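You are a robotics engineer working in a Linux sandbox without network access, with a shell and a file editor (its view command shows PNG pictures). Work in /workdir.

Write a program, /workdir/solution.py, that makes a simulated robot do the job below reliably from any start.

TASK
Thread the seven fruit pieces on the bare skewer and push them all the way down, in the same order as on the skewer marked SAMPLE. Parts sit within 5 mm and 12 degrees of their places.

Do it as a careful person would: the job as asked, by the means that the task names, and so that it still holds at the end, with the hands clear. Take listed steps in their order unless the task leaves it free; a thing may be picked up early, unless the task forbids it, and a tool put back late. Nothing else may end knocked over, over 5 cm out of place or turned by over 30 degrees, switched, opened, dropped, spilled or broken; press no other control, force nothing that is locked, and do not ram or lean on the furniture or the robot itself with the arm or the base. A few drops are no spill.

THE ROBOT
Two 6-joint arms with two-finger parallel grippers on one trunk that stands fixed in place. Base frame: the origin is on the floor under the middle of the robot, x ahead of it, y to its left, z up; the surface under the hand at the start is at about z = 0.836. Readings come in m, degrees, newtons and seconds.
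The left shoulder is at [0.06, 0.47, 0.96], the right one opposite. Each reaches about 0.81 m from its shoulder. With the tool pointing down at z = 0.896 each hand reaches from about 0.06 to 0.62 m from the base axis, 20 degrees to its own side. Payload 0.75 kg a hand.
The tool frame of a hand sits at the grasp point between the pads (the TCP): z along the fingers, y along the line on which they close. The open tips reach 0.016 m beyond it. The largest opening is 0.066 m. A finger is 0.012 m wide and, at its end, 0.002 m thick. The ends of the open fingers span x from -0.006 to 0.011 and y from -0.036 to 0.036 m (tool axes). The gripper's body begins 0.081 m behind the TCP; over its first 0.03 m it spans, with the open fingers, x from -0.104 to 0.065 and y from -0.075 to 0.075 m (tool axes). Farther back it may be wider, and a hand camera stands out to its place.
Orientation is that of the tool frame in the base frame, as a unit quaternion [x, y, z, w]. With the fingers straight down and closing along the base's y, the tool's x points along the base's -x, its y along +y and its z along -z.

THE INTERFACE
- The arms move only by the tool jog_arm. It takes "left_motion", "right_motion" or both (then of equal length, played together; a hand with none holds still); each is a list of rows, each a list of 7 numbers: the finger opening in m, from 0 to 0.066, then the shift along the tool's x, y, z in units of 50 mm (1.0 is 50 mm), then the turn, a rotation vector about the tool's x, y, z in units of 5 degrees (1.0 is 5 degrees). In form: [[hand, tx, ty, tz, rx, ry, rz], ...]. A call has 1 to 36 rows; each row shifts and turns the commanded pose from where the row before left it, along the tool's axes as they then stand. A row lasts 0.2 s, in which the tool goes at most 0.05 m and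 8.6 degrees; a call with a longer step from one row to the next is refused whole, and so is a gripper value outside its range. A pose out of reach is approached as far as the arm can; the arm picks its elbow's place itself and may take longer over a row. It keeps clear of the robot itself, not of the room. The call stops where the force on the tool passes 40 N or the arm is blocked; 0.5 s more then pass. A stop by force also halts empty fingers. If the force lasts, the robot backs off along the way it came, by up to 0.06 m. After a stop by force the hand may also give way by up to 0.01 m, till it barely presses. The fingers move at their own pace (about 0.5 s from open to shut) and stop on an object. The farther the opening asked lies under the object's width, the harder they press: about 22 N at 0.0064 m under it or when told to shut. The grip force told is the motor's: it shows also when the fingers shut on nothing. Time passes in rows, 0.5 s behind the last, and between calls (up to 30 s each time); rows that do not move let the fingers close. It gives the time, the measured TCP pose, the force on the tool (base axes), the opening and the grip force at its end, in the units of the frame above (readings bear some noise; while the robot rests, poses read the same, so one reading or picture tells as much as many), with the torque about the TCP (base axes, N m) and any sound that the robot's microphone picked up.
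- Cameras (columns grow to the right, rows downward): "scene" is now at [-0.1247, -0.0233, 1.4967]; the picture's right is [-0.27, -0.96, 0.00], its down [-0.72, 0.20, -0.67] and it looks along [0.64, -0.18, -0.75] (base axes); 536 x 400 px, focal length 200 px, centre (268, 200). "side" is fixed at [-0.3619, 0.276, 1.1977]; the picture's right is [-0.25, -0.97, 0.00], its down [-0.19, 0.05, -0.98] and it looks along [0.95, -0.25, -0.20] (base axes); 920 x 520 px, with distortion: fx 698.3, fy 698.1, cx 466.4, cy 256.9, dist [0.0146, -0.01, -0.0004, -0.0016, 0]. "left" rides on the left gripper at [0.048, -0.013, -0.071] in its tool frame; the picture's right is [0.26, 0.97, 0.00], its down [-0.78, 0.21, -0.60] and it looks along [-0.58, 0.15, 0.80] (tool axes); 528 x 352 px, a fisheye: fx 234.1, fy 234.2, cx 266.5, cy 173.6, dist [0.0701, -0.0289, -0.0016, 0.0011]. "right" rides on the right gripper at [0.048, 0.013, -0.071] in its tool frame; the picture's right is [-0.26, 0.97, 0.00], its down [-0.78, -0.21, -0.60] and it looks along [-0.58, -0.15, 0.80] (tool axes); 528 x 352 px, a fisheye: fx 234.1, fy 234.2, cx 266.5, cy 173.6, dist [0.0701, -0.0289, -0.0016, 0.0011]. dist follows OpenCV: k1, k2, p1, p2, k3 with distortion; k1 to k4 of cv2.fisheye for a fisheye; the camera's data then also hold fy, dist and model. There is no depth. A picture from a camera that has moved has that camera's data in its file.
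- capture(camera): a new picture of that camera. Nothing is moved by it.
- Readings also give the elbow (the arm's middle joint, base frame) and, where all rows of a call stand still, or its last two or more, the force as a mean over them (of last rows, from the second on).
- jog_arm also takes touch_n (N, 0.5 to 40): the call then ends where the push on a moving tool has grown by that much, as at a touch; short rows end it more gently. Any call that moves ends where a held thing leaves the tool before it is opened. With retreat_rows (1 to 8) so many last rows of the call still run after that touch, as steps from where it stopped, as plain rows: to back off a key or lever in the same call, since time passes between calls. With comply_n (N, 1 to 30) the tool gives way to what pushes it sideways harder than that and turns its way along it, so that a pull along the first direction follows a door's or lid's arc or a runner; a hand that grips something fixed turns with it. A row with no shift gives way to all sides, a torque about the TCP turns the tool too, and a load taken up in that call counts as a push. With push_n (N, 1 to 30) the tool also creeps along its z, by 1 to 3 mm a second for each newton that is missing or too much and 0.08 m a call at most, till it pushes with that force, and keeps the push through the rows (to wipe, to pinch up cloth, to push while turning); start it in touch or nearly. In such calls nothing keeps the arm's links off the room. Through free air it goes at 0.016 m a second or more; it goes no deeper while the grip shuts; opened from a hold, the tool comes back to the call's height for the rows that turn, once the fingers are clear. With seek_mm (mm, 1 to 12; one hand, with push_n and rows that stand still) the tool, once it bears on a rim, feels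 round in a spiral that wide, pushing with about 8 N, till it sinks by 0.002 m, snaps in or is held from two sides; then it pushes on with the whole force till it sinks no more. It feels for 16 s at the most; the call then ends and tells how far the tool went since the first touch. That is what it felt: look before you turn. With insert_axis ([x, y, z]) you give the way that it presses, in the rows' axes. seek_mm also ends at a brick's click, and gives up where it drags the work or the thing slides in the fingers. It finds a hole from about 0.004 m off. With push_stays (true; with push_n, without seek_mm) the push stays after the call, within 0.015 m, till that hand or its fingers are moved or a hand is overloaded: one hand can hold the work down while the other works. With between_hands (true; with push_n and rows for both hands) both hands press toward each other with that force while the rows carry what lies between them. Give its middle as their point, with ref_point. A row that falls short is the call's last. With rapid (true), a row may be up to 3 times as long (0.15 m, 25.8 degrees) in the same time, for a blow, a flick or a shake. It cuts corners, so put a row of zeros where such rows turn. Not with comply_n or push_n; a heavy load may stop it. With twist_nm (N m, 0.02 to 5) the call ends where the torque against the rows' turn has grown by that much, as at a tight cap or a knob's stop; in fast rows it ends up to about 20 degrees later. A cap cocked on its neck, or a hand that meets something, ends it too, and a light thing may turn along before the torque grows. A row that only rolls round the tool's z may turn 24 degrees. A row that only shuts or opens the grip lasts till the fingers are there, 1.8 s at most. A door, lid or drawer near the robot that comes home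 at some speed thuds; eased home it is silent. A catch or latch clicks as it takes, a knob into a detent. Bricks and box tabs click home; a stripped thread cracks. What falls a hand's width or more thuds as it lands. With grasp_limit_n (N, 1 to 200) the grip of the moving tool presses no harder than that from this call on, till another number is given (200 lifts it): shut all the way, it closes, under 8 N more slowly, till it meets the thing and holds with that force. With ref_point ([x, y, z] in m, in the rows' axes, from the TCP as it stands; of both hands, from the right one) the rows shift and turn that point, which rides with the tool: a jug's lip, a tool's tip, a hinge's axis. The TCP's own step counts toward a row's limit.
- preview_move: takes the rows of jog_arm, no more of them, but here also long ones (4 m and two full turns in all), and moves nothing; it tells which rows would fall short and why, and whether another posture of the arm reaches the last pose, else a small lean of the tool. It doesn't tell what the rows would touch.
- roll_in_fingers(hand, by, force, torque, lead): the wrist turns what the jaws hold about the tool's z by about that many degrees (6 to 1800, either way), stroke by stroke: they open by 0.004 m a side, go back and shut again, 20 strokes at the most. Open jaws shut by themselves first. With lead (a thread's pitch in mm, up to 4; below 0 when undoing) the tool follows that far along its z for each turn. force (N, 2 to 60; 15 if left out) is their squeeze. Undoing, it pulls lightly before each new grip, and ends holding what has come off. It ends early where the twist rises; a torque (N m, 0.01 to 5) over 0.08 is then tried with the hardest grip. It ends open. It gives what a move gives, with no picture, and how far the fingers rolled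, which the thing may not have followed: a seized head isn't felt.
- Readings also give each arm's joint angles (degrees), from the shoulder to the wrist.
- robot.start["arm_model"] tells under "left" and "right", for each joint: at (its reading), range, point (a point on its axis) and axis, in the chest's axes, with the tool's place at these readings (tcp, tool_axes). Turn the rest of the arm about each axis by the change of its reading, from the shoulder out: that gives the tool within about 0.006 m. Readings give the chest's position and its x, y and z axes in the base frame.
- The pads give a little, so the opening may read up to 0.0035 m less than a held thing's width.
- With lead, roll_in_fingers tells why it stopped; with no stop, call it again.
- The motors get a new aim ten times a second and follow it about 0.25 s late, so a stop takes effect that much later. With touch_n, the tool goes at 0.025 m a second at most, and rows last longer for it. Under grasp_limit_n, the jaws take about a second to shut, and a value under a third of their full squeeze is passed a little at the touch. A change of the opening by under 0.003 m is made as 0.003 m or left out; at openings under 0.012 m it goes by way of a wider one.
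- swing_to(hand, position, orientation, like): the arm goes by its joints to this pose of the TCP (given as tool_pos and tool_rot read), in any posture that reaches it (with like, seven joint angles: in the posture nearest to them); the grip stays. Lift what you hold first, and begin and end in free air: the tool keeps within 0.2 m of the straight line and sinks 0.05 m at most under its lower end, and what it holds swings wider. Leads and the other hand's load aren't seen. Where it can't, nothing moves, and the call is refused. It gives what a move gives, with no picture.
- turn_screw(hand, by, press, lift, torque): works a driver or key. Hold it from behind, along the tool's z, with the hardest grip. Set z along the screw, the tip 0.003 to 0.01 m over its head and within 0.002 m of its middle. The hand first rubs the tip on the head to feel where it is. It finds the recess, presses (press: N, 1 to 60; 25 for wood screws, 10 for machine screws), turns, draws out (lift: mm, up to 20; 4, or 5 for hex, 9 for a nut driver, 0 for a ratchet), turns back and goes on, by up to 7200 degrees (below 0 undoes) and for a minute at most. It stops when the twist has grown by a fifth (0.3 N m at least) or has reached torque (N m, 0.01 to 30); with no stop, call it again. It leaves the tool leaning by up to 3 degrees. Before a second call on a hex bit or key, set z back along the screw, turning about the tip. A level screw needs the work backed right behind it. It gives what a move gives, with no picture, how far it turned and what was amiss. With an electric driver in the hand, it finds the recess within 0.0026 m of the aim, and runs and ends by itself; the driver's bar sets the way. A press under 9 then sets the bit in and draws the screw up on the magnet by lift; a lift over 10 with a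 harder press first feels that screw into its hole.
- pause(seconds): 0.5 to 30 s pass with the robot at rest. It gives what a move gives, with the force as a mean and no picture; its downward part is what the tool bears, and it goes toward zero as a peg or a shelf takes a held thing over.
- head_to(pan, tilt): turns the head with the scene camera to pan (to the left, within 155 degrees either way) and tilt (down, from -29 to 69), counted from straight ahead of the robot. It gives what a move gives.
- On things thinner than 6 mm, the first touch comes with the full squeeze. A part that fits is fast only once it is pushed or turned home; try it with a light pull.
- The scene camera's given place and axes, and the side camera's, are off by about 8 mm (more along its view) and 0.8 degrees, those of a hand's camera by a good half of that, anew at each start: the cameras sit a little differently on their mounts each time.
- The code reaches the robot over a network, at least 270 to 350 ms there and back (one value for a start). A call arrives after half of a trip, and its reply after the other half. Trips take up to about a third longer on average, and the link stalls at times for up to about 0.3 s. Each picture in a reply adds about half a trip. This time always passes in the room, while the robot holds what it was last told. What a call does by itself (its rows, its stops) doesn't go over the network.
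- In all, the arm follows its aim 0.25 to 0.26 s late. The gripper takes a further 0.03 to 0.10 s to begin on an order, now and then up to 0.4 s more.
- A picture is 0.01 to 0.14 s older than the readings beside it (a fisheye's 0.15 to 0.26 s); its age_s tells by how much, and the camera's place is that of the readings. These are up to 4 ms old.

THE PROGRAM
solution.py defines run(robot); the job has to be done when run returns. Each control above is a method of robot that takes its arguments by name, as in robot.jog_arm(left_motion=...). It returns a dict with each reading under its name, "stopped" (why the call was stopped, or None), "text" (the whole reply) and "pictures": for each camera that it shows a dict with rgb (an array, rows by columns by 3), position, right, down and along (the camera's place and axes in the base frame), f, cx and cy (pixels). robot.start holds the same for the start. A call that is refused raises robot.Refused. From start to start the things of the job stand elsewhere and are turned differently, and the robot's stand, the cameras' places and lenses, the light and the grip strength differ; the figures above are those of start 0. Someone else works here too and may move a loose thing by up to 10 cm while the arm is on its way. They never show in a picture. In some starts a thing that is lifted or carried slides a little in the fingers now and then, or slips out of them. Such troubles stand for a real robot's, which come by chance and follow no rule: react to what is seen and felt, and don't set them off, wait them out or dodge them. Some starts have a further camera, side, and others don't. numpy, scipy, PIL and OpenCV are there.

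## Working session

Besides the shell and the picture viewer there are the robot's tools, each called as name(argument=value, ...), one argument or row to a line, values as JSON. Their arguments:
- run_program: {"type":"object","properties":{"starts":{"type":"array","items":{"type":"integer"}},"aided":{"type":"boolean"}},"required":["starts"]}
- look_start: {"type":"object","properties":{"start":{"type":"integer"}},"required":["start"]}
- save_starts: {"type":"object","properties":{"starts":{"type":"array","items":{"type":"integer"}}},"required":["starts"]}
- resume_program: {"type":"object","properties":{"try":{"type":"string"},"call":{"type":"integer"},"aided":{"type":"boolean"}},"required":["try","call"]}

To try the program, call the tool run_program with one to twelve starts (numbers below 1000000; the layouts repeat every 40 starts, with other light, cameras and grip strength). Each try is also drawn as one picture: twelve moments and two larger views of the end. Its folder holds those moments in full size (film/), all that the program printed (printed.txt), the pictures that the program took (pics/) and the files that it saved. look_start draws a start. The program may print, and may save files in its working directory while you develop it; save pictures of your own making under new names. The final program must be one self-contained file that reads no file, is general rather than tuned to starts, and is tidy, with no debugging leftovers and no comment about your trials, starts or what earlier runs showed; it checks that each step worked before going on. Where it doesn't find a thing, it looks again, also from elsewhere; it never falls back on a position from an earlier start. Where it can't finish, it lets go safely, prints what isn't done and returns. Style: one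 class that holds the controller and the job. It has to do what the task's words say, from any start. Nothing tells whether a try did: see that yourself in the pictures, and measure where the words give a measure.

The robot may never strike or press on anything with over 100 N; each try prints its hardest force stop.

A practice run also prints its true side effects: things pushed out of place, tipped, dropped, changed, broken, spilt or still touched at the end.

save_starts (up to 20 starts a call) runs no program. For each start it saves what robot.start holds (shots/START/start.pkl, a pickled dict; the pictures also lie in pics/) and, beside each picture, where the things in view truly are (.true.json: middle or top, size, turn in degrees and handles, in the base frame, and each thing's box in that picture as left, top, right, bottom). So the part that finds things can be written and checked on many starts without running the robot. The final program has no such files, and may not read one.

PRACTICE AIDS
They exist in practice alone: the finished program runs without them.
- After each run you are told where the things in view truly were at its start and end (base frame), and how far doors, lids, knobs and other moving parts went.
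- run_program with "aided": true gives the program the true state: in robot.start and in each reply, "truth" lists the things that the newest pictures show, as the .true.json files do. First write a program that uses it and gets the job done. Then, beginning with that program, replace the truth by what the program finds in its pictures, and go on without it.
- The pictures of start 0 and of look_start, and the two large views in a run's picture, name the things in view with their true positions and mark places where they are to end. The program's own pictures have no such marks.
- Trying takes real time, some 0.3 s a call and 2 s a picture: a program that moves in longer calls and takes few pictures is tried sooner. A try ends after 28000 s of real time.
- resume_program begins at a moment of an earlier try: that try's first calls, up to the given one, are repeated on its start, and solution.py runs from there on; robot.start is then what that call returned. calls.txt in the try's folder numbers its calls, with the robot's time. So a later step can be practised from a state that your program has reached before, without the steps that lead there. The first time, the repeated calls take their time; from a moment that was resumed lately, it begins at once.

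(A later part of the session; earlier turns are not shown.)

View /workdir/v.png

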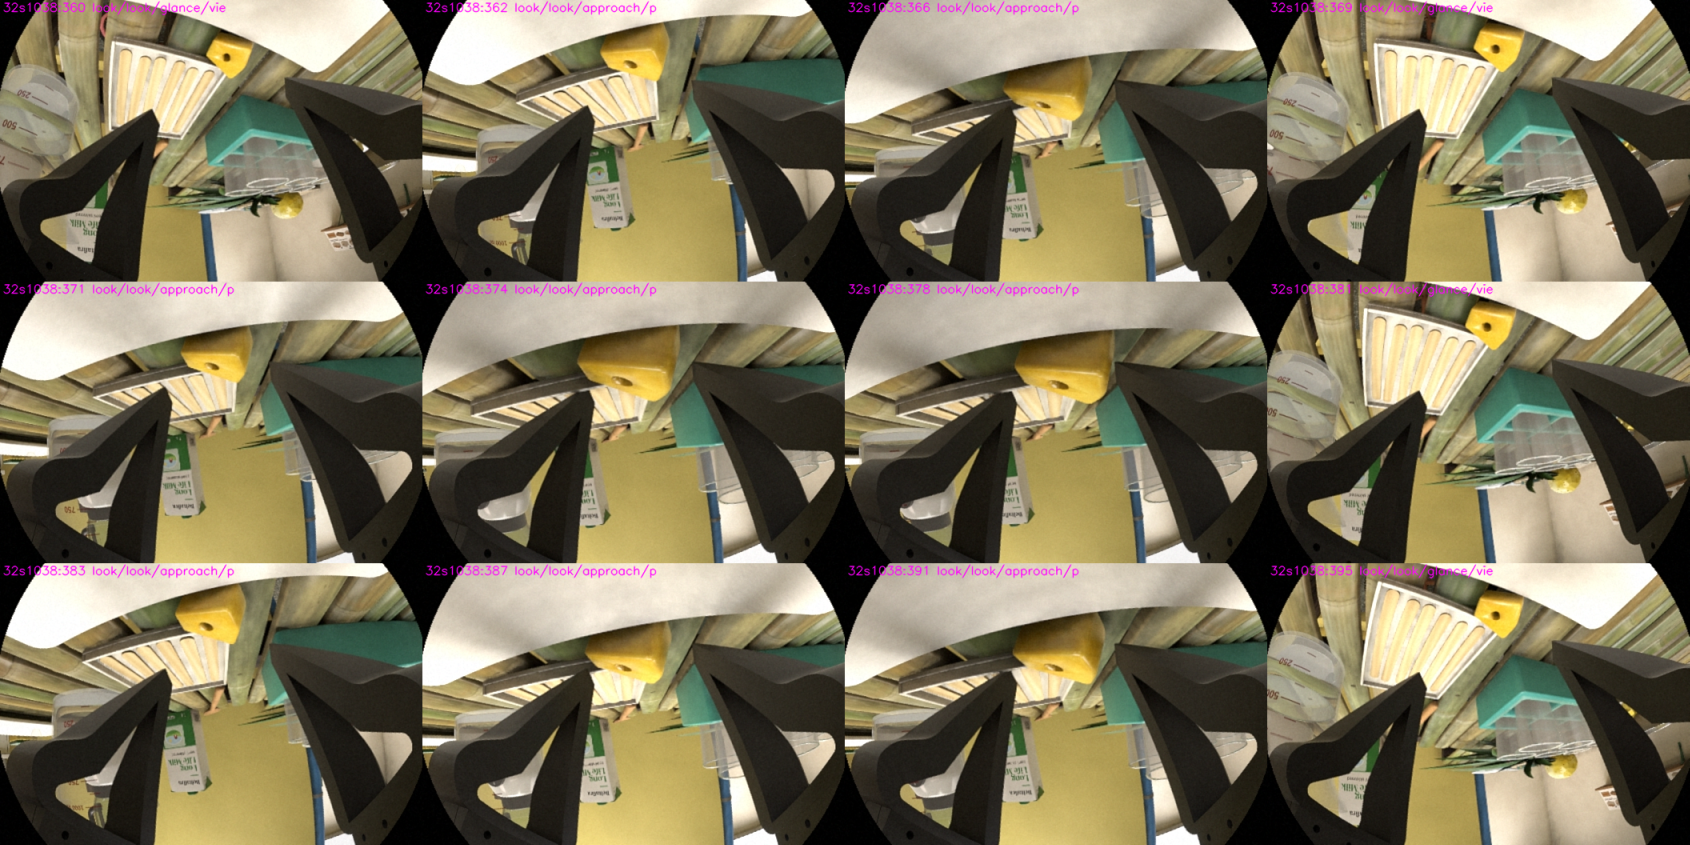

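```bash
cd /workdir/dev; ls; wc -l p*.py; cat p0_head.py; cat p1_motion.py
```

```text
D.py
H.py
L.py
U.py
V.py
an7.py
b.sh
ban.pkl
build.py
c1.py
c2.py
c3.py
c4.py
c5.py
c5.tpl
c6.py
cal.pkl
colstat.py
dev_tail.py
e1.py
e2.py
e3.py
e4.py
e5.py
e6.py
e7.py
ed.py
ex.pkl
final.py
fing.pkl
fingerba.py
l20
lay.py
lib0.py
lights.pkl
m2.py
m3.py
m4.py
m5.py
m6.sh
mock.py
mont.py
n.pkl
off.pkl
p0_head.py
p1_motion.py
p1_old.py
p2_old.py
p2_vision.py
p3_pieces.py
p4_survey.py
p5_job.py
p6_run.py
s1.pkl
shapeba.py
t2.py
t_a.py
t_a2.py
t_b.py
t_b2.py
t_b3.py
t_b4.py
t_c.py
t_cal.py
t_cr.py
t_d.py
t_d2.py
t_e.py
t_e2.py
t_err.py
t_ex.py
t_fit.py
t_fm.py
t_l.py
t_l2.py
t_m.py
t_mv.py
t_n.py
t_n2.py
t_o.py
t_p.py
t_q.py
t_r.py
t_s.py
t_s1.py
t_s2.py
t_s3.py
t_sk.py
t_sur.py
t_t.py
t_t2.py
t_u.py
t_u2.py
t_v.py
t_w.py
t_x.py
wide.pkl
   101 p0_head.py
   343 p1_motion.py
   298 p1_old.py
    96 p2_old.py
   137 p2_vision.py
   307 p3_pieces.py
   213 p4_survey.py
   467 p5_job.py
     4 p6_run.py
  1966 total
"""Threads seven fruit pieces on the bare skewer, in the order of the sample.

The right hand threads. The left hand passes on pieces that the right one cannot take as they lie,
and its camera watches the skewer's tip from the side. The arms' readings are only good to a
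centimetre, so whatever has to be exact is measured in the pictures, relative to the fingers.
"""
from types import SimpleNamespace as Record

import cv2
import numpy as np
from scipy.ndimage import gaussian_filter
from scipy.sparse.csgraph import dijkstra
from scipy.spatial.distance import cdist
from scipy.spatial.transform import Rotation

UP = np.array([0.0, 0.0, 1.0])
HANDS = ("left", "right")
OTHER = {"left": "right", "right": "left"}
COUNT = 7
MOST_STEPS = 160

# Heights and sizes, in metres.
BOARD_Z = 0.848
BOARD_SIZE = np.array([0.19, 0.20])
LYING_Z = 0.854
DOME_Z = 0.870
DOME_TOP_Z = 0.905
DOME_PROFILE = np.array([[61, 842], [59, 868], [56, 880], [48, 890], [41, 898], [24, 905]]) / 1000
TIP_Z = 1.070
THICKNESS = 0.019
WIDE_OPEN = 0.066

# From the board's middle to the other kitchen things, behind it and to its left.
FREE_DEPTH = 0.16
FREE_WIDTH = 0.31

# Joints, from the waist to the wrist's roll. They are soft: each gives way to its load, and
# friction holds it short of its aim.
JOINTS = [0, 1, 3, 4, 5, 6]
MIRROR = {"left": np.array([-1, 1, 1, -1, 1, -1]), "right": np.ones(6)}
LINK_WEIGHTS = np.array([2.3, 0.6, 0.5])
SOFTNESS = np.radians([0.0, 1.0, 2.0, 3.5, 3.5, 0.0])
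PLAY = np.radians([0.25, 0.1, 0.15, 0.15, 0.15, 0.2])
PLAY_PER_SAG = 0.52
READING_ERRORS = np.radians([1.2, 1.2, 1.2, 3.0, 2.0, 3.0])

# The hand as balls (x, y, z, radius) in tool axes; a finger's y counts from its pad.
FINGER_BALLS = np.array([[0.002, 0.001, 0.011, 0.006], [0.002, 0.005, -0.003, 0.008],
                         [0.002, 0.010, -0.022, 0.013], [0.002, 0.020, -0.052, 0.022]])
BODY_BALLS = np.array([[0.0, -0.052, -0.100, 0.028], [0.0, 0.052, -0.100, 0.028],
                       [0.0, 0.0, -0.110, 0.040], [0.046, 0.0, -0.084, 0.024],
                       [-0.070, 0.0, -0.110, 0.036], [0.0, 0.0, -0.160, 0.045],
                       [0.0, 0.0, -0.205, 0.045]])
PARKING = {"left": np.array([0.24, 0.34, 1.10]), "right": np.array([0.25, -0.40, 1.13])}

# Where a piece's middle belongs in the fingers, and the corner of the fingertips that pushes.
HOLD_POINT = np.array([0.003, 0.0, 0.0125])
PUSH_POINT = np.array([0.0079, 0.0, 0.0150])
THREADING_LEANS = np.radians(np.arange(16, 63, 2))
PUSH_LEANS = np.radians([62, 66, 58, 70])
PUSH_OPENING = 0.0135
SQUEEZE = 10

# Views of the table. First from above the skewers: x, y, heading and lean. Then aimed at places
# round the board's middle: x, y, heading off the arm's own line, lean and distance.
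HIGH_VIEWS = [(0.30, -0.28, 0.0, 0.07), (0.37, -0.22, 0.0, 0.26), (0.35, -0.09, 0.44, 0.28), (0.29, -0.08, 0.0, 0.1)]
TABLE_VIEWS = {"right": [(-0.07, -0.10, 0.0, 0.35, 0.27), (0.06, -0.10, -0.44, 0.58, 0.25),
                         (-0.02, 0.0, 0.44, 0.7, 0.27), (-0.07, -0.14, -0.6, 0.73, 0.22)],
               "left": [(-0.07, 0.08, 0.0, 0.21, 0.27), (0.06, 0.08, 0.44, 0.44, 0.25),
                        (0.07, -0.04, -0.26, 0.66, 0.24), (-0.07, -0.06, 0.44, 0.38, 0.27),
                        (-0.02, 0.06, -0.6, 0.6, 0.25), (0.0, -0.14, 0.0, 0.52, 0.27)]}

# Where the cameras are meant to sit on the hands, in tool axes.
EYE = {"left": np.array([0.048, -0.0128, -0.071]), "right": np.array([0.048, 0.0128, -0.071])}
EYE_ANGLES = {"left": [-104.82, 36.66, 180], "right": [-75.18, 36.66, 180]}

# A finger's outline as its own camera sees it, in tool axes with y counted from the pad.
FINGER_EDGE = np.array([[13.0, 13.8, -11.5], [7.9, 0.3, 16.3], [-2.2, 0.0, 15.7], [-22.4, 5.5, -41.0]]) / 1000
FINGER_BACK = np.array([[-32, 9, -60], [-10, 60, -70], [20, 50, -48], [19, 30, -30]]) / 1000

# How bright and how coloured the black fingers can look, in one light or another.
FINGER_SHADES = [(50, 0.3), (70, 0.25), (75, 0.45), (105, 0.3)]

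# The fruit: outline round the hole, and colour as (red - green, yellow - blue) of the logarithms.
HALF_HEIGHT = 0.0092
SQUARE = 0.013 * np.array([[1, 1], [-1, 1], [-1, -1], [1, -1]])
WEDGE = np.array([[16.2, 0], [12.4, 16.1], [-14.9, 7.7], [-14.9, -7.7], [12.4, -16.1]]) / 1000
ROUND = 0.015 * np.array([[np.cos(a), np.sin(a)] for a in np.arange(16) * np.pi / 8])
FRUITS = {"watermelon": Record(outline=SQUARE, colour=np.array([0.95, 0.55]), width=0.026, grips=4),
          "honeydew": Record(outline=SQUARE, colour=np.array([-0.2, 0.6]), width=0.026, grips=4),
          "pineapple": Record(outline=WEDGE, colour=np.array([0.2, 1.1]), width=0.031, grips=2),
          "banana": Record(outline=ROUND, colour=np.array([0.06, 0.35]), width=0.030, grips=72)}
WOOD = np.array([0.2, 0.55])

# How far sightings are trusted: the quality that chance gives, and their errors in radians and metres.
LEAST_QUALITY = {"dome": 0.25, "banana": 0.25, "watermelon": 0.65, "honeydew": 0.65, "pineapple": 0.65}
NEAR_QUALITY = {"banana": 0.38, "watermelon": 0.6, "honeydew": 0.6, "pineapple": 0.6}
BOARD_QUALITY = 0.3
SHAFT_QUALITY = 0.08
SIGHTING_ERROR = 0.007
HEIGHT_ERROR = 0.004


class FruitSkewering:
    """The controller and the job."""

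    class Setback(Exception):
        """A step did not work out; the job looks again and goes on from what it finds."""

    def __init__(self, robot):
        self.robot = robot
        self.state = robot.start
        self.arm = {hand: self.describe_arm(hand) for hand in HANDS}
        self.skewer = self.sample = self.board = self.order = None
        self.pieces, self.decoys, self.sightings, self.unsearched = [], [], [], []
        self.margin = 0.03
        self.far_x = 0.75
        self.surveys = self.threaded = 0
        self.unpushed = None
        self.shaken = False
        self.random = np.random.default_rng(0)

    # ------------------------------------------------------------------ kinematics

    @staticmethod
    def spin(axis, angle):
        """Rotation matrices about a coordinate axis (0, 1 or 2), for any array of angles."""
        angle = np.asarray(angle, float)
        i, j = (axis + 1) % 3, (axis + 2) % 3
        turn = np.zeros(angle.shape + (3, 3))
        turn[..., axis, axis] = 1
        turn[..., i, i] = turn[..., j, j] = np.cos(angle)
        turn[..., j, i] = np.sin(angle)
        turn[..., i, j] = -np.sin(angle)
        return turn

    @staticmethod
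    def unit(v):
        return v / (np.linalg.norm(v, axis=-1, keepdims=True) + 1e-12)

    def tool_axes(self, heading, lean):
        """The tool pointing down, leant by `lean` toward the compass direction `heading`."""
        return self.spin(2, heading) @ self.spin(1, np.pi - lean)

    def describe_arm(self, hand):
        """An arm's measures, and what is learnt about it and its camera during the job."""
        model = self.state["arm_model"][hand]
        points = np.array(model["point"])[JOINTS]
        upper = points[2] - points[1]
        return Record(shoulder=points[1] + self.state["chest position"],
                      upper=np.linalg.norm(upper),
                      crook=np.arctan2(np.hypot(*upper[:2]), upper[2]) - np.radians(model["at"][1]),
                      fore=np.linalg.norm(points[4] - points[2]),
                      hand=np.linalg.norm(model["tcp"] - points[4]),
                      limits=np.radians(np.array(model["range"])[JOINTS]),
                      offset=np.zeros(6), way=np.ones(6), aim=None, goal=None, claims=[],
                      in_step=False, rows=0, grip=WIDE_OPEN, holds=None, tint=np.zeros(3), eye=EYE[hand],
                      eye_axes=Rotation.from_euler("ZXZ", EYE_ANGLES[hand], degrees=True).as_matrix())

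    def links(self, hand, q):
        """Elbow, wrist, TCP and tool axes for any array of joint angles."""
        arm, q = self.arm[hand], np.asarray(q)
        waist = self.spin(2, q[..., 0])
        elbow = arm.shoulder + arm.upper * (waist @ self.spin(1, q[..., 1] + arm.crook))[..., 2]
        fore = waist @ self.spin(1, q[..., 1] + q[..., 2])
        wrist = elbow + arm.fore * fore[..., 2]
        axes = fore @ self.spin(2, q[..., 3]) @ self.spin(1, q[..., 4]) @ self.spin(2, q[..., 5])
        return elbow, wrist, wrist + arm.hand * axes[..., 2], axes

    def solve(self, hand, tcp, axes):
        """Elbow-up joint angles for any array of poses; one out of reach is approached as far as can be."""
        arm = self.arm[hand]
        reach = np.asarray(tcp) - arm.hand * axes[..., 2] - arm.shoulder
        span = np.clip(np.linalg.norm(reach, axis=-1), 0.1, 0.998 * (arm.upper + arm.fore))
        bend = np.arccos((span ** 2 - arm.upper ** 2 - arm.fore ** 2) / (2 * arm.upper * arm.fore))
        raised = np.arctan2(arm.fore * np.sin(bend), arm.upper + arm.fore * np.cos(bend))
        upper = np.arctan2(np.hypot(reach[..., 0], reach[..., 1]), reach[..., 2]) - raised
        waist = np.arctan2(reach[..., 1], reach[..., 0])
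        rest = np.swapaxes(self.spin(2, waist) @ self.spin(1, upper + bend), -1, -2) @ axes
        roll = np.arctan2(rest[..., 1, 2], rest[..., 0, 2])
        rest = self.spin(2, -roll) @ rest
        q = np.stack([waist, upper - arm.crook, bend + arm.crook, roll,
                      np.arctan2(rest[..., 0, 2], rest[..., 2, 2]),
                      np.arctan2(rest[..., 1, 0], rest[..., 1, 1])], -1)
        return np.clip(q, *arm.limits.T)

    def joints(self, hand):
        """The joint readings, sharpened by the finer reading of the tool's place, and corrected."""
        q = np.radians(np.array(self.state[hand + "_joint angles"])[JOINTS]) * MIRROR[hand]
        tcp = self.links(hand, q + 1e-4 * np.vstack([np.zeros(6), np.eye(6)]))[2]
        slope = (tcp[1:] - tcp[0]).T / 1e-4
        return q + np.linalg.pinv(slope) @ (self.state[hand + "_tool_pos"] - tcp[0]) + self.arm[hand].offset

    def pose(self, hand):
        return self.links(hand, self.joints(hand))[2:]

    def handy(self, hand, q):
        """Whether joint angles keep off their limits, the stretched elbow and the stretched wrist."""
        arm = self.arm[hand]
        inside = ((q > arm.limits[:, 0] + 0.09) & (q < arm.limits[:, 1] - 0.09)).all(-1)
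        bend = q[..., 2] - arm.crook
        return inside & (bend > 0.27) & (bend < 2.6) & (q[..., 4] > 0.22) & (np.abs(q[..., 3]) < 2.3)

    def heading_to(self, hand, point):
        away = point - self.arm[hand].shoulder
        return np.arctan2(away[..., 1], away[..., 0])

    # ------------------------------------------------------------------ keeping clear

    def balls(self, hand, q, opening):
        """Centres and radii of balls that cover the arm; the first nine are the fingers and their load."""
        elbow, wrist, tcp, axes = self.links(hand, q)
        finger = FINGER_BALLS + [0, opening / 2, 0, 0]
        held = self.arm[hand].holds
        load = np.r_[held.centre, 0.018] if held else finger[0]
        local = np.vstack([finger, finger * [1, -1, 1, 1], load, BODY_BALLS])
        centres = [tcp[..., None, :] + local[:, :3] @ np.swapaxes(axes, -1, -2)]
        for end, shares in ((wrist, [0, 0.2, 0.4, 0.6, 0.8]), (self.arm[hand].shoulder, [0.25, 0.5])):
            centres.append(elbow[..., None, :] + np.array(shares)[:, None] * (end - elbow)[..., None, :])
        return np.concatenate(centres, -2), np.r_[local[:, 3], [0.045] * 7]

    def posts(self, skip=()):
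        """What stands on the table, as round-topped posts: x, y, height of the top's centre, radius."""
        posts = [[*piece.centre, 0.019] for piece in self.pieces if not any(piece is s for s in skip)]
        for dome in (self.skewer, self.sample):
            if dome is not None:
                posts.append([*dome.centre[:2], 0.848, 0.065])
                if not any(dome is s for s in skip):
                    posts.append([*dome.centre[:2], TIP_Z, 0.008])
                    posts.append([*dome.centre[:2], dome.filled_to - 0.012, 0.024])
        return np.array(posts).reshape(-1, 4)

    def clearance(self, hand, q, opening=None, skip=(), alone=False, leeway=0.0):
        """The smallest gap between the arm and all else, for any array of joint angles."""
        if opening is None:
            opening = self.state[hand + "_grip_width"]
        centres, radii = self.balls(hand, q, opening)
        x, z = centres[..., 0], centres[..., 2]
        fingers = np.arange(len(radii)) < 9
        gaps = [z - radii - BOARD_Z + np.where(fingers, leeway, 0.005),
                np.maximum(self.far_x - x, z - 1.0) - radii + fingers * leeway,
                np.maximum(self.far_x + 0.1 - x, z - 1.3) - radii]
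        for *top, radius in self.posts(skip):
            away = centres - top
            away[..., 2] = np.maximum(away[..., 2], 0)
            gaps.append(np.linalg.norm(away, axis=-1) - radius - radii - self.margin)
        other = OTHER[hand]
        for angles in [] if alone else [self.joints(other), *self.arm[other].claims]:
            others, other_radii = self.balls(other, angles, self.state[other + "_grip_width"])
            apart = np.linalg.norm(centres[..., None, :] - others, axis=-1) - other_radii
            gaps.append(apart.min(-1) - radii - 0.01 - self.margin)
        return np.min(gaps, axis=(0, -1))

    def unease(self, hand, tcp, axes, rises, opening, skip=()):
        """How awkward it is to go through poses at these rises; infinite where it cannot be done."""
        q = self.solve(hand, tcp + np.multiply.outer(rises, UP + 0 * tcp), axes)
        hard = self.clearance(hand, q, opening, [*skip, *self.pieces], True, 0.03).min(0)
        soft = self.clearance(hand, q, opening, skip, True, 0.03).min(0)
        stretched = np.maximum(0.45 + self.arm[hand].crook - q[..., 2], 0)
        cost = ((0.6 * np.square(q[..., 3]) + 10 * stretched).max(0) + np.square(np.minimum(hard - 0.025, 0) / 0.012)
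                + np.square(np.minimum(soft - 0.005, 0) / 0.005))
        return np.where((hard > 0.004) & self.handy(hand, q).all(0), cost, np.inf)

    def route(self, hand, goal):
        """Corners of a short way to the joint angles `goal` that keeps well clear, except at its ends."""
        ends = np.array([self.arm[hand].goal, goal])
        tcp, axes = self.links(hand, ends)[2:]
        end_gaps = self.clearance(hand, ends)

        def clear(q):
            away = np.linalg.norm(self.links(hand, q)[2][:, None] - tcp, axis=-1)
            return self.clearance(hand, q) > np.minimum((end_gaps - 0.003 + 0.2 * away).min(1), wanted)

        for wanted, count in ((0.03, 0), (0.03, 40), (0.018, 90), (0.008, 160)):
            changes = self.random.normal(0, 1, (count, 5)) * self.random.uniform(0, 1, (count, 1))
            changes[:, 2] = np.abs(changes[:, 2])
            straight_up = np.outer([0.03, 0.07, 0.15, 0.25], np.eye(5)[2])
            changes = np.vstack([changes * [0.1, 0.1, 0.22, 0.6, 0.4], straight_up])
            stops = self.solve(hand, tcp[:, None] + changes[:, :3],
                               self.spin(2, changes[:, 3]) @ axes[:, None] @ self.spin(1, changes[:, 4])).reshape(-1, 6)
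            stops = stops[self.handy(hand, stops)]
            stops = np.vstack([ends, stops[clear(stops)]])
            places = self.links(hand, stops)[2]
            lengths = np.maximum(cdist(places, places), 0.25 * cdist(stops, stops)) + 0.01
            passed = set()
            for _ in range(60 + 3 * count):
                total, before = dijkstra(lengths, indices=1, return_predecessors=True)
                if total[0] > 3:
                    break
                way = [0]
                while way[-1] != 1:
                    way.append(before[way[-1]])
                for leg in zip(way, way[1:]):
                    if leg not in passed and not clear(self.resample(hand, stops[list(leg)], 0.012)).all():
                        lengths[leg] = lengths[leg[::-1]] = 9
                        break
                    passed.add(leg)
                else:
                    return stops[way]
        raise self.Setback(f"no clear way for the {hand} arm")

    def lengths(self, hand, corners):
        """The running length of a way; turns count like shifts of the same duration."""
        shifts = np.linalg.norm(np.diff(self.links(hand, corners)[2], axis=0), axis=-1)
        turns = np.linalg.norm(np.diff(corners, axis=0), axis=-1)
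        return np.r_[0, np.cumsum(np.maximum(shifts, 0.25 * turns) + 1e-9)]

    def resample(self, hand, corners, step, eased=False):
        """Joint angles along a way, about `step` apart."""
        along = self.lengths(hand, corners)
        shares = np.linspace(0, 1, int(np.ceil(along[-1] / step)) + 1 + 2 * eased)[1:]
        if eased:
            shares = shares - 0.6 * np.sin(2 * np.pi * shares) / (2 * np.pi)
        return np.stack([np.interp(shares * along[-1], along, angles) for angles in corners.T], -1)

    # ------------------------------------------------------------------ moving

    def slack(self, hand, q, way):
        """What has to be asked beyond the angles `q`: against weight, friction and false readings."""
        near = q[..., None, :] + 1e-4 * np.vstack([np.zeros(6), np.eye(6)])
        energy = np.stack(self.links(hand, near)[:3], -1)[..., 2, :] @ LINK_WEIGHTS
        sag = SOFTNESS * (energy[..., 1:] - energy[..., :1]) / 1e-4
        return sag + way * (PLAY + PLAY_PER_SAG * np.abs(sag)) - self.arm[hand].offset

    def guess_aim(self, hand):
        """Rows count from the commanded pose, which is not told; this is the best guess at it."""
        arm = self.arm[hand]
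        arm.goal = self.joints(hand)
        arm.aim = self.links(hand, arm.goal + self.slack(hand, arm.goal, np.zeros(6)))[2:]
        arm.in_step = False

    def get_in_step(self, hand):
        """Makes the commanded pose known again: it is lost at a stop, and drifts with the rows. Needs free air."""
        arm = self.arm[hand]
        arm.rows = 0
        like = np.zeros(7)
        like[JOINTS] = np.degrees((arm.goal - arm.offset) * MIRROR[hand])
        try:
            self.state = self.robot.swing_to(hand=hand, position=arm.aim[0].tolist(), like=like.tolist(),
                                             orientation=Rotation.from_matrix(arm.aim[1]).as_quat().tolist())
            arm.in_step = not self.state["stopped"]
        except self.robot.Refused:
            arm.in_step = False

    def follow(self, hand, path, opening=None, urge=1, **options):
        """Moves through the joint angles `path`, one row each; `urge` scales what is added against friction."""
        arm = self.arm[hand]
        arm.grip = arm.grip if opening is None else float(np.clip(opening, 0, WIDE_OPEN))
        ways, farthest = [], arm.goal
        for q in path:
            arm.way = np.where((q - farthest) * arm.way < -0.001, -arm.way, arm.way)
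            farthest = np.where((q - farthest) * arm.way > 0, q, farthest)
            ways.append(arm.way)
        rows = []
        for tcp, axes in zip(*self.links(hand, path + self.slack(hand, path, urge * np.array(ways)))[2:]):
            shift = arm.aim[1].T @ (tcp - arm.aim[0]) / 0.05
            turn = Rotation.from_matrix(arm.aim[1].T @ axes).as_rotvec()
            parts = int(max(np.linalg.norm(shift) / 0.98, np.linalg.norm(turn) / np.radians(8.4))) + 1
            for part in range(parts):
                along = Rotation.from_rotvec(-turn * part / parts).apply(shift / parts)
                rows.append([arm.grip, *along.tolist(), *(np.degrees(turn) / parts / 5).tolist()])
            arm.aim = tcp, axes
        arm.goal = path[-1]
        arm.rows += len(rows)
        for first in range(0, len(rows), 36):
            self.state = self.robot.jog_arm(**{hand + "_motion": rows[first:first + 36]}, **options)
            if self.state["stopped"]:
                for either in HANDS:
                    self.guess_aim(either)
                raise self.Setback(self.state["stopped"])
        if np.linalg.norm(self.pose(hand)[0] - self.links(hand, arm.goal)[2]) > 0.03:
            self.guess_aim(hand)
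            raise self.Setback(f"the {hand} arm fell short")

    def goal_pose(self, hand):
        return self.links(hand, self.arm[hand].goal)[2:]

    def travel(self, hand, tcp, axes, opening=None):
        """Goes to a pose by a clear way."""
        arm = self.arm[hand]
        goal = self.solve(hand, tcp, axes)
        if np.abs(goal - arm.goal).max() > 1e-3 or opening not in (None, arm.grip):
            step = 0.018 if arm.holds else 0.03
            self.follow(hand, self.resample(hand, self.route(hand, goal), step, eased=True), opening)
        if (arm.rows > 150 or not arm.in_step) and self.clearance(hand, goal) > 0.025 and tcp[2] > 0.905:
            self.get_in_step(hand)

    def glide(self, hand, shift, step=0.008, opening=None, **options):
        """Shifts the tool along a straight line."""
        tcp, axes = self.goal_pose(hand)
        shares = np.linspace(0, 1, int(np.ceil(np.linalg.norm(shift) / step)) + 1)[1:, None]
        path = self.solve(hand, tcp + shares * shift, axes[None])
        self.follow(hand, path, opening, **options)

    def land(self, hand, tcp, axes):
        """Goes to a pose nearby from above, so that no joint has to reverse on the way further down."""
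        goal, above = self.solve(hand, tcp + np.outer([0, 0.012], UP), axes[None])
        way = np.where(np.abs(goal - above) > 0.0012, np.sign(goal - above), [1, -1, 1, 1, -1, 1])
        run_up = way * np.maximum(np.abs(above - goal), 0.012)
        there = self.resample(hand, np.array([self.arm[hand].goal, goal - run_up]), 0.015)
        self.follow(hand, np.vstack([there, goal - np.outer([1, 1, 0.5, 0], run_up)]))

    def settle(self, hand, tcp, axes):
        """Lands at a pose nearby, and once more if the readings show a miss that is not due to an obstacle."""
        self.land(hand, tcp, axes)
        miss = tcp - self.pose(hand)[0]
        if np.linalg.norm(miss) > 0.002 and miss[2] > -0.008:
            self.correct(hand, miss)

    def correct(self, hand, shift):
        tcp, axes = self.goal_pose(hand)
        self.land(hand, tcp + shift, axes)

    def set_fingers(self, hand, opening):
        """Opens the fingers or shuts them gently; gives the opening that they reach."""
        still = np.tile(self.arm[hand].goal, (6 if opening == 0 else 3, 1))
        self.follow(hand, still, opening, urge=0, grasp_limit_n=SQUEEZE)
        return self.state[hand + "_grip_width"]

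    def vantage(self, hand, target, heading, lean, distance, ahead=0.2, alone=False):
        """The clear pose nearest to the one asked for from which the camera has the target in view."""
        changes = self.random.normal(0, 1, (4000, 3)) * np.linspace(0, 1.6, 4000)[:, None]
        heading = heading + self.heading_to(hand, target)
        axes = self.tool_axes(heading + 0.5 * changes[:, 0], lean + 0.25 * changes[:, 1])
        sight = np.outer(distance * np.exp(0.2 * changes[:, 2]), [-np.sin(ahead), 0, np.cos(ahead)])
        tcp = target - np.einsum("pij,pj->pi", axes, self.arm[hand].eye + sight)
        q = self.solve(hand, tcp, axes)
        clear = (self.clearance(hand, q, WIDE_OPEN, alone=alone) > 0.025) & (tcp[:, 2] > 0.91) & self.handy(hand, q)
        cost = np.where(clear, np.square(changes).sum(1) + np.square(np.maximum(np.abs(q[:, 3]) - 1, 0)), np.inf)
        return Record(tcp=tcp[cost.argmin()], axes=axes[cost.argmin()], cost=cost.min())

    def park(self, hand):
        place = PARKING[hand]
        self.travel(hand, place, self.tool_axes(self.heading_to(hand, place), 0.3))

    def rise_from_start(self):
        """Tips both arms back at the shoulder, which lifts the fingers over the skewers."""
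        for hand in HANDS:
            self.guess_aim(hand)
        for hand in HANDS:
            path = self.arm[hand].goal - np.outer(np.linspace(0.01, 0.3, 30), np.eye(6)[1])
            high = self.links(hand, path)[2][:, 2] > 1.125
            self.follow(hand, path[np.linspace(0, max(high.argmax(), 3), 4).astype(int)], WIDE_OPEN)
            self.get_in_step(hand)
```

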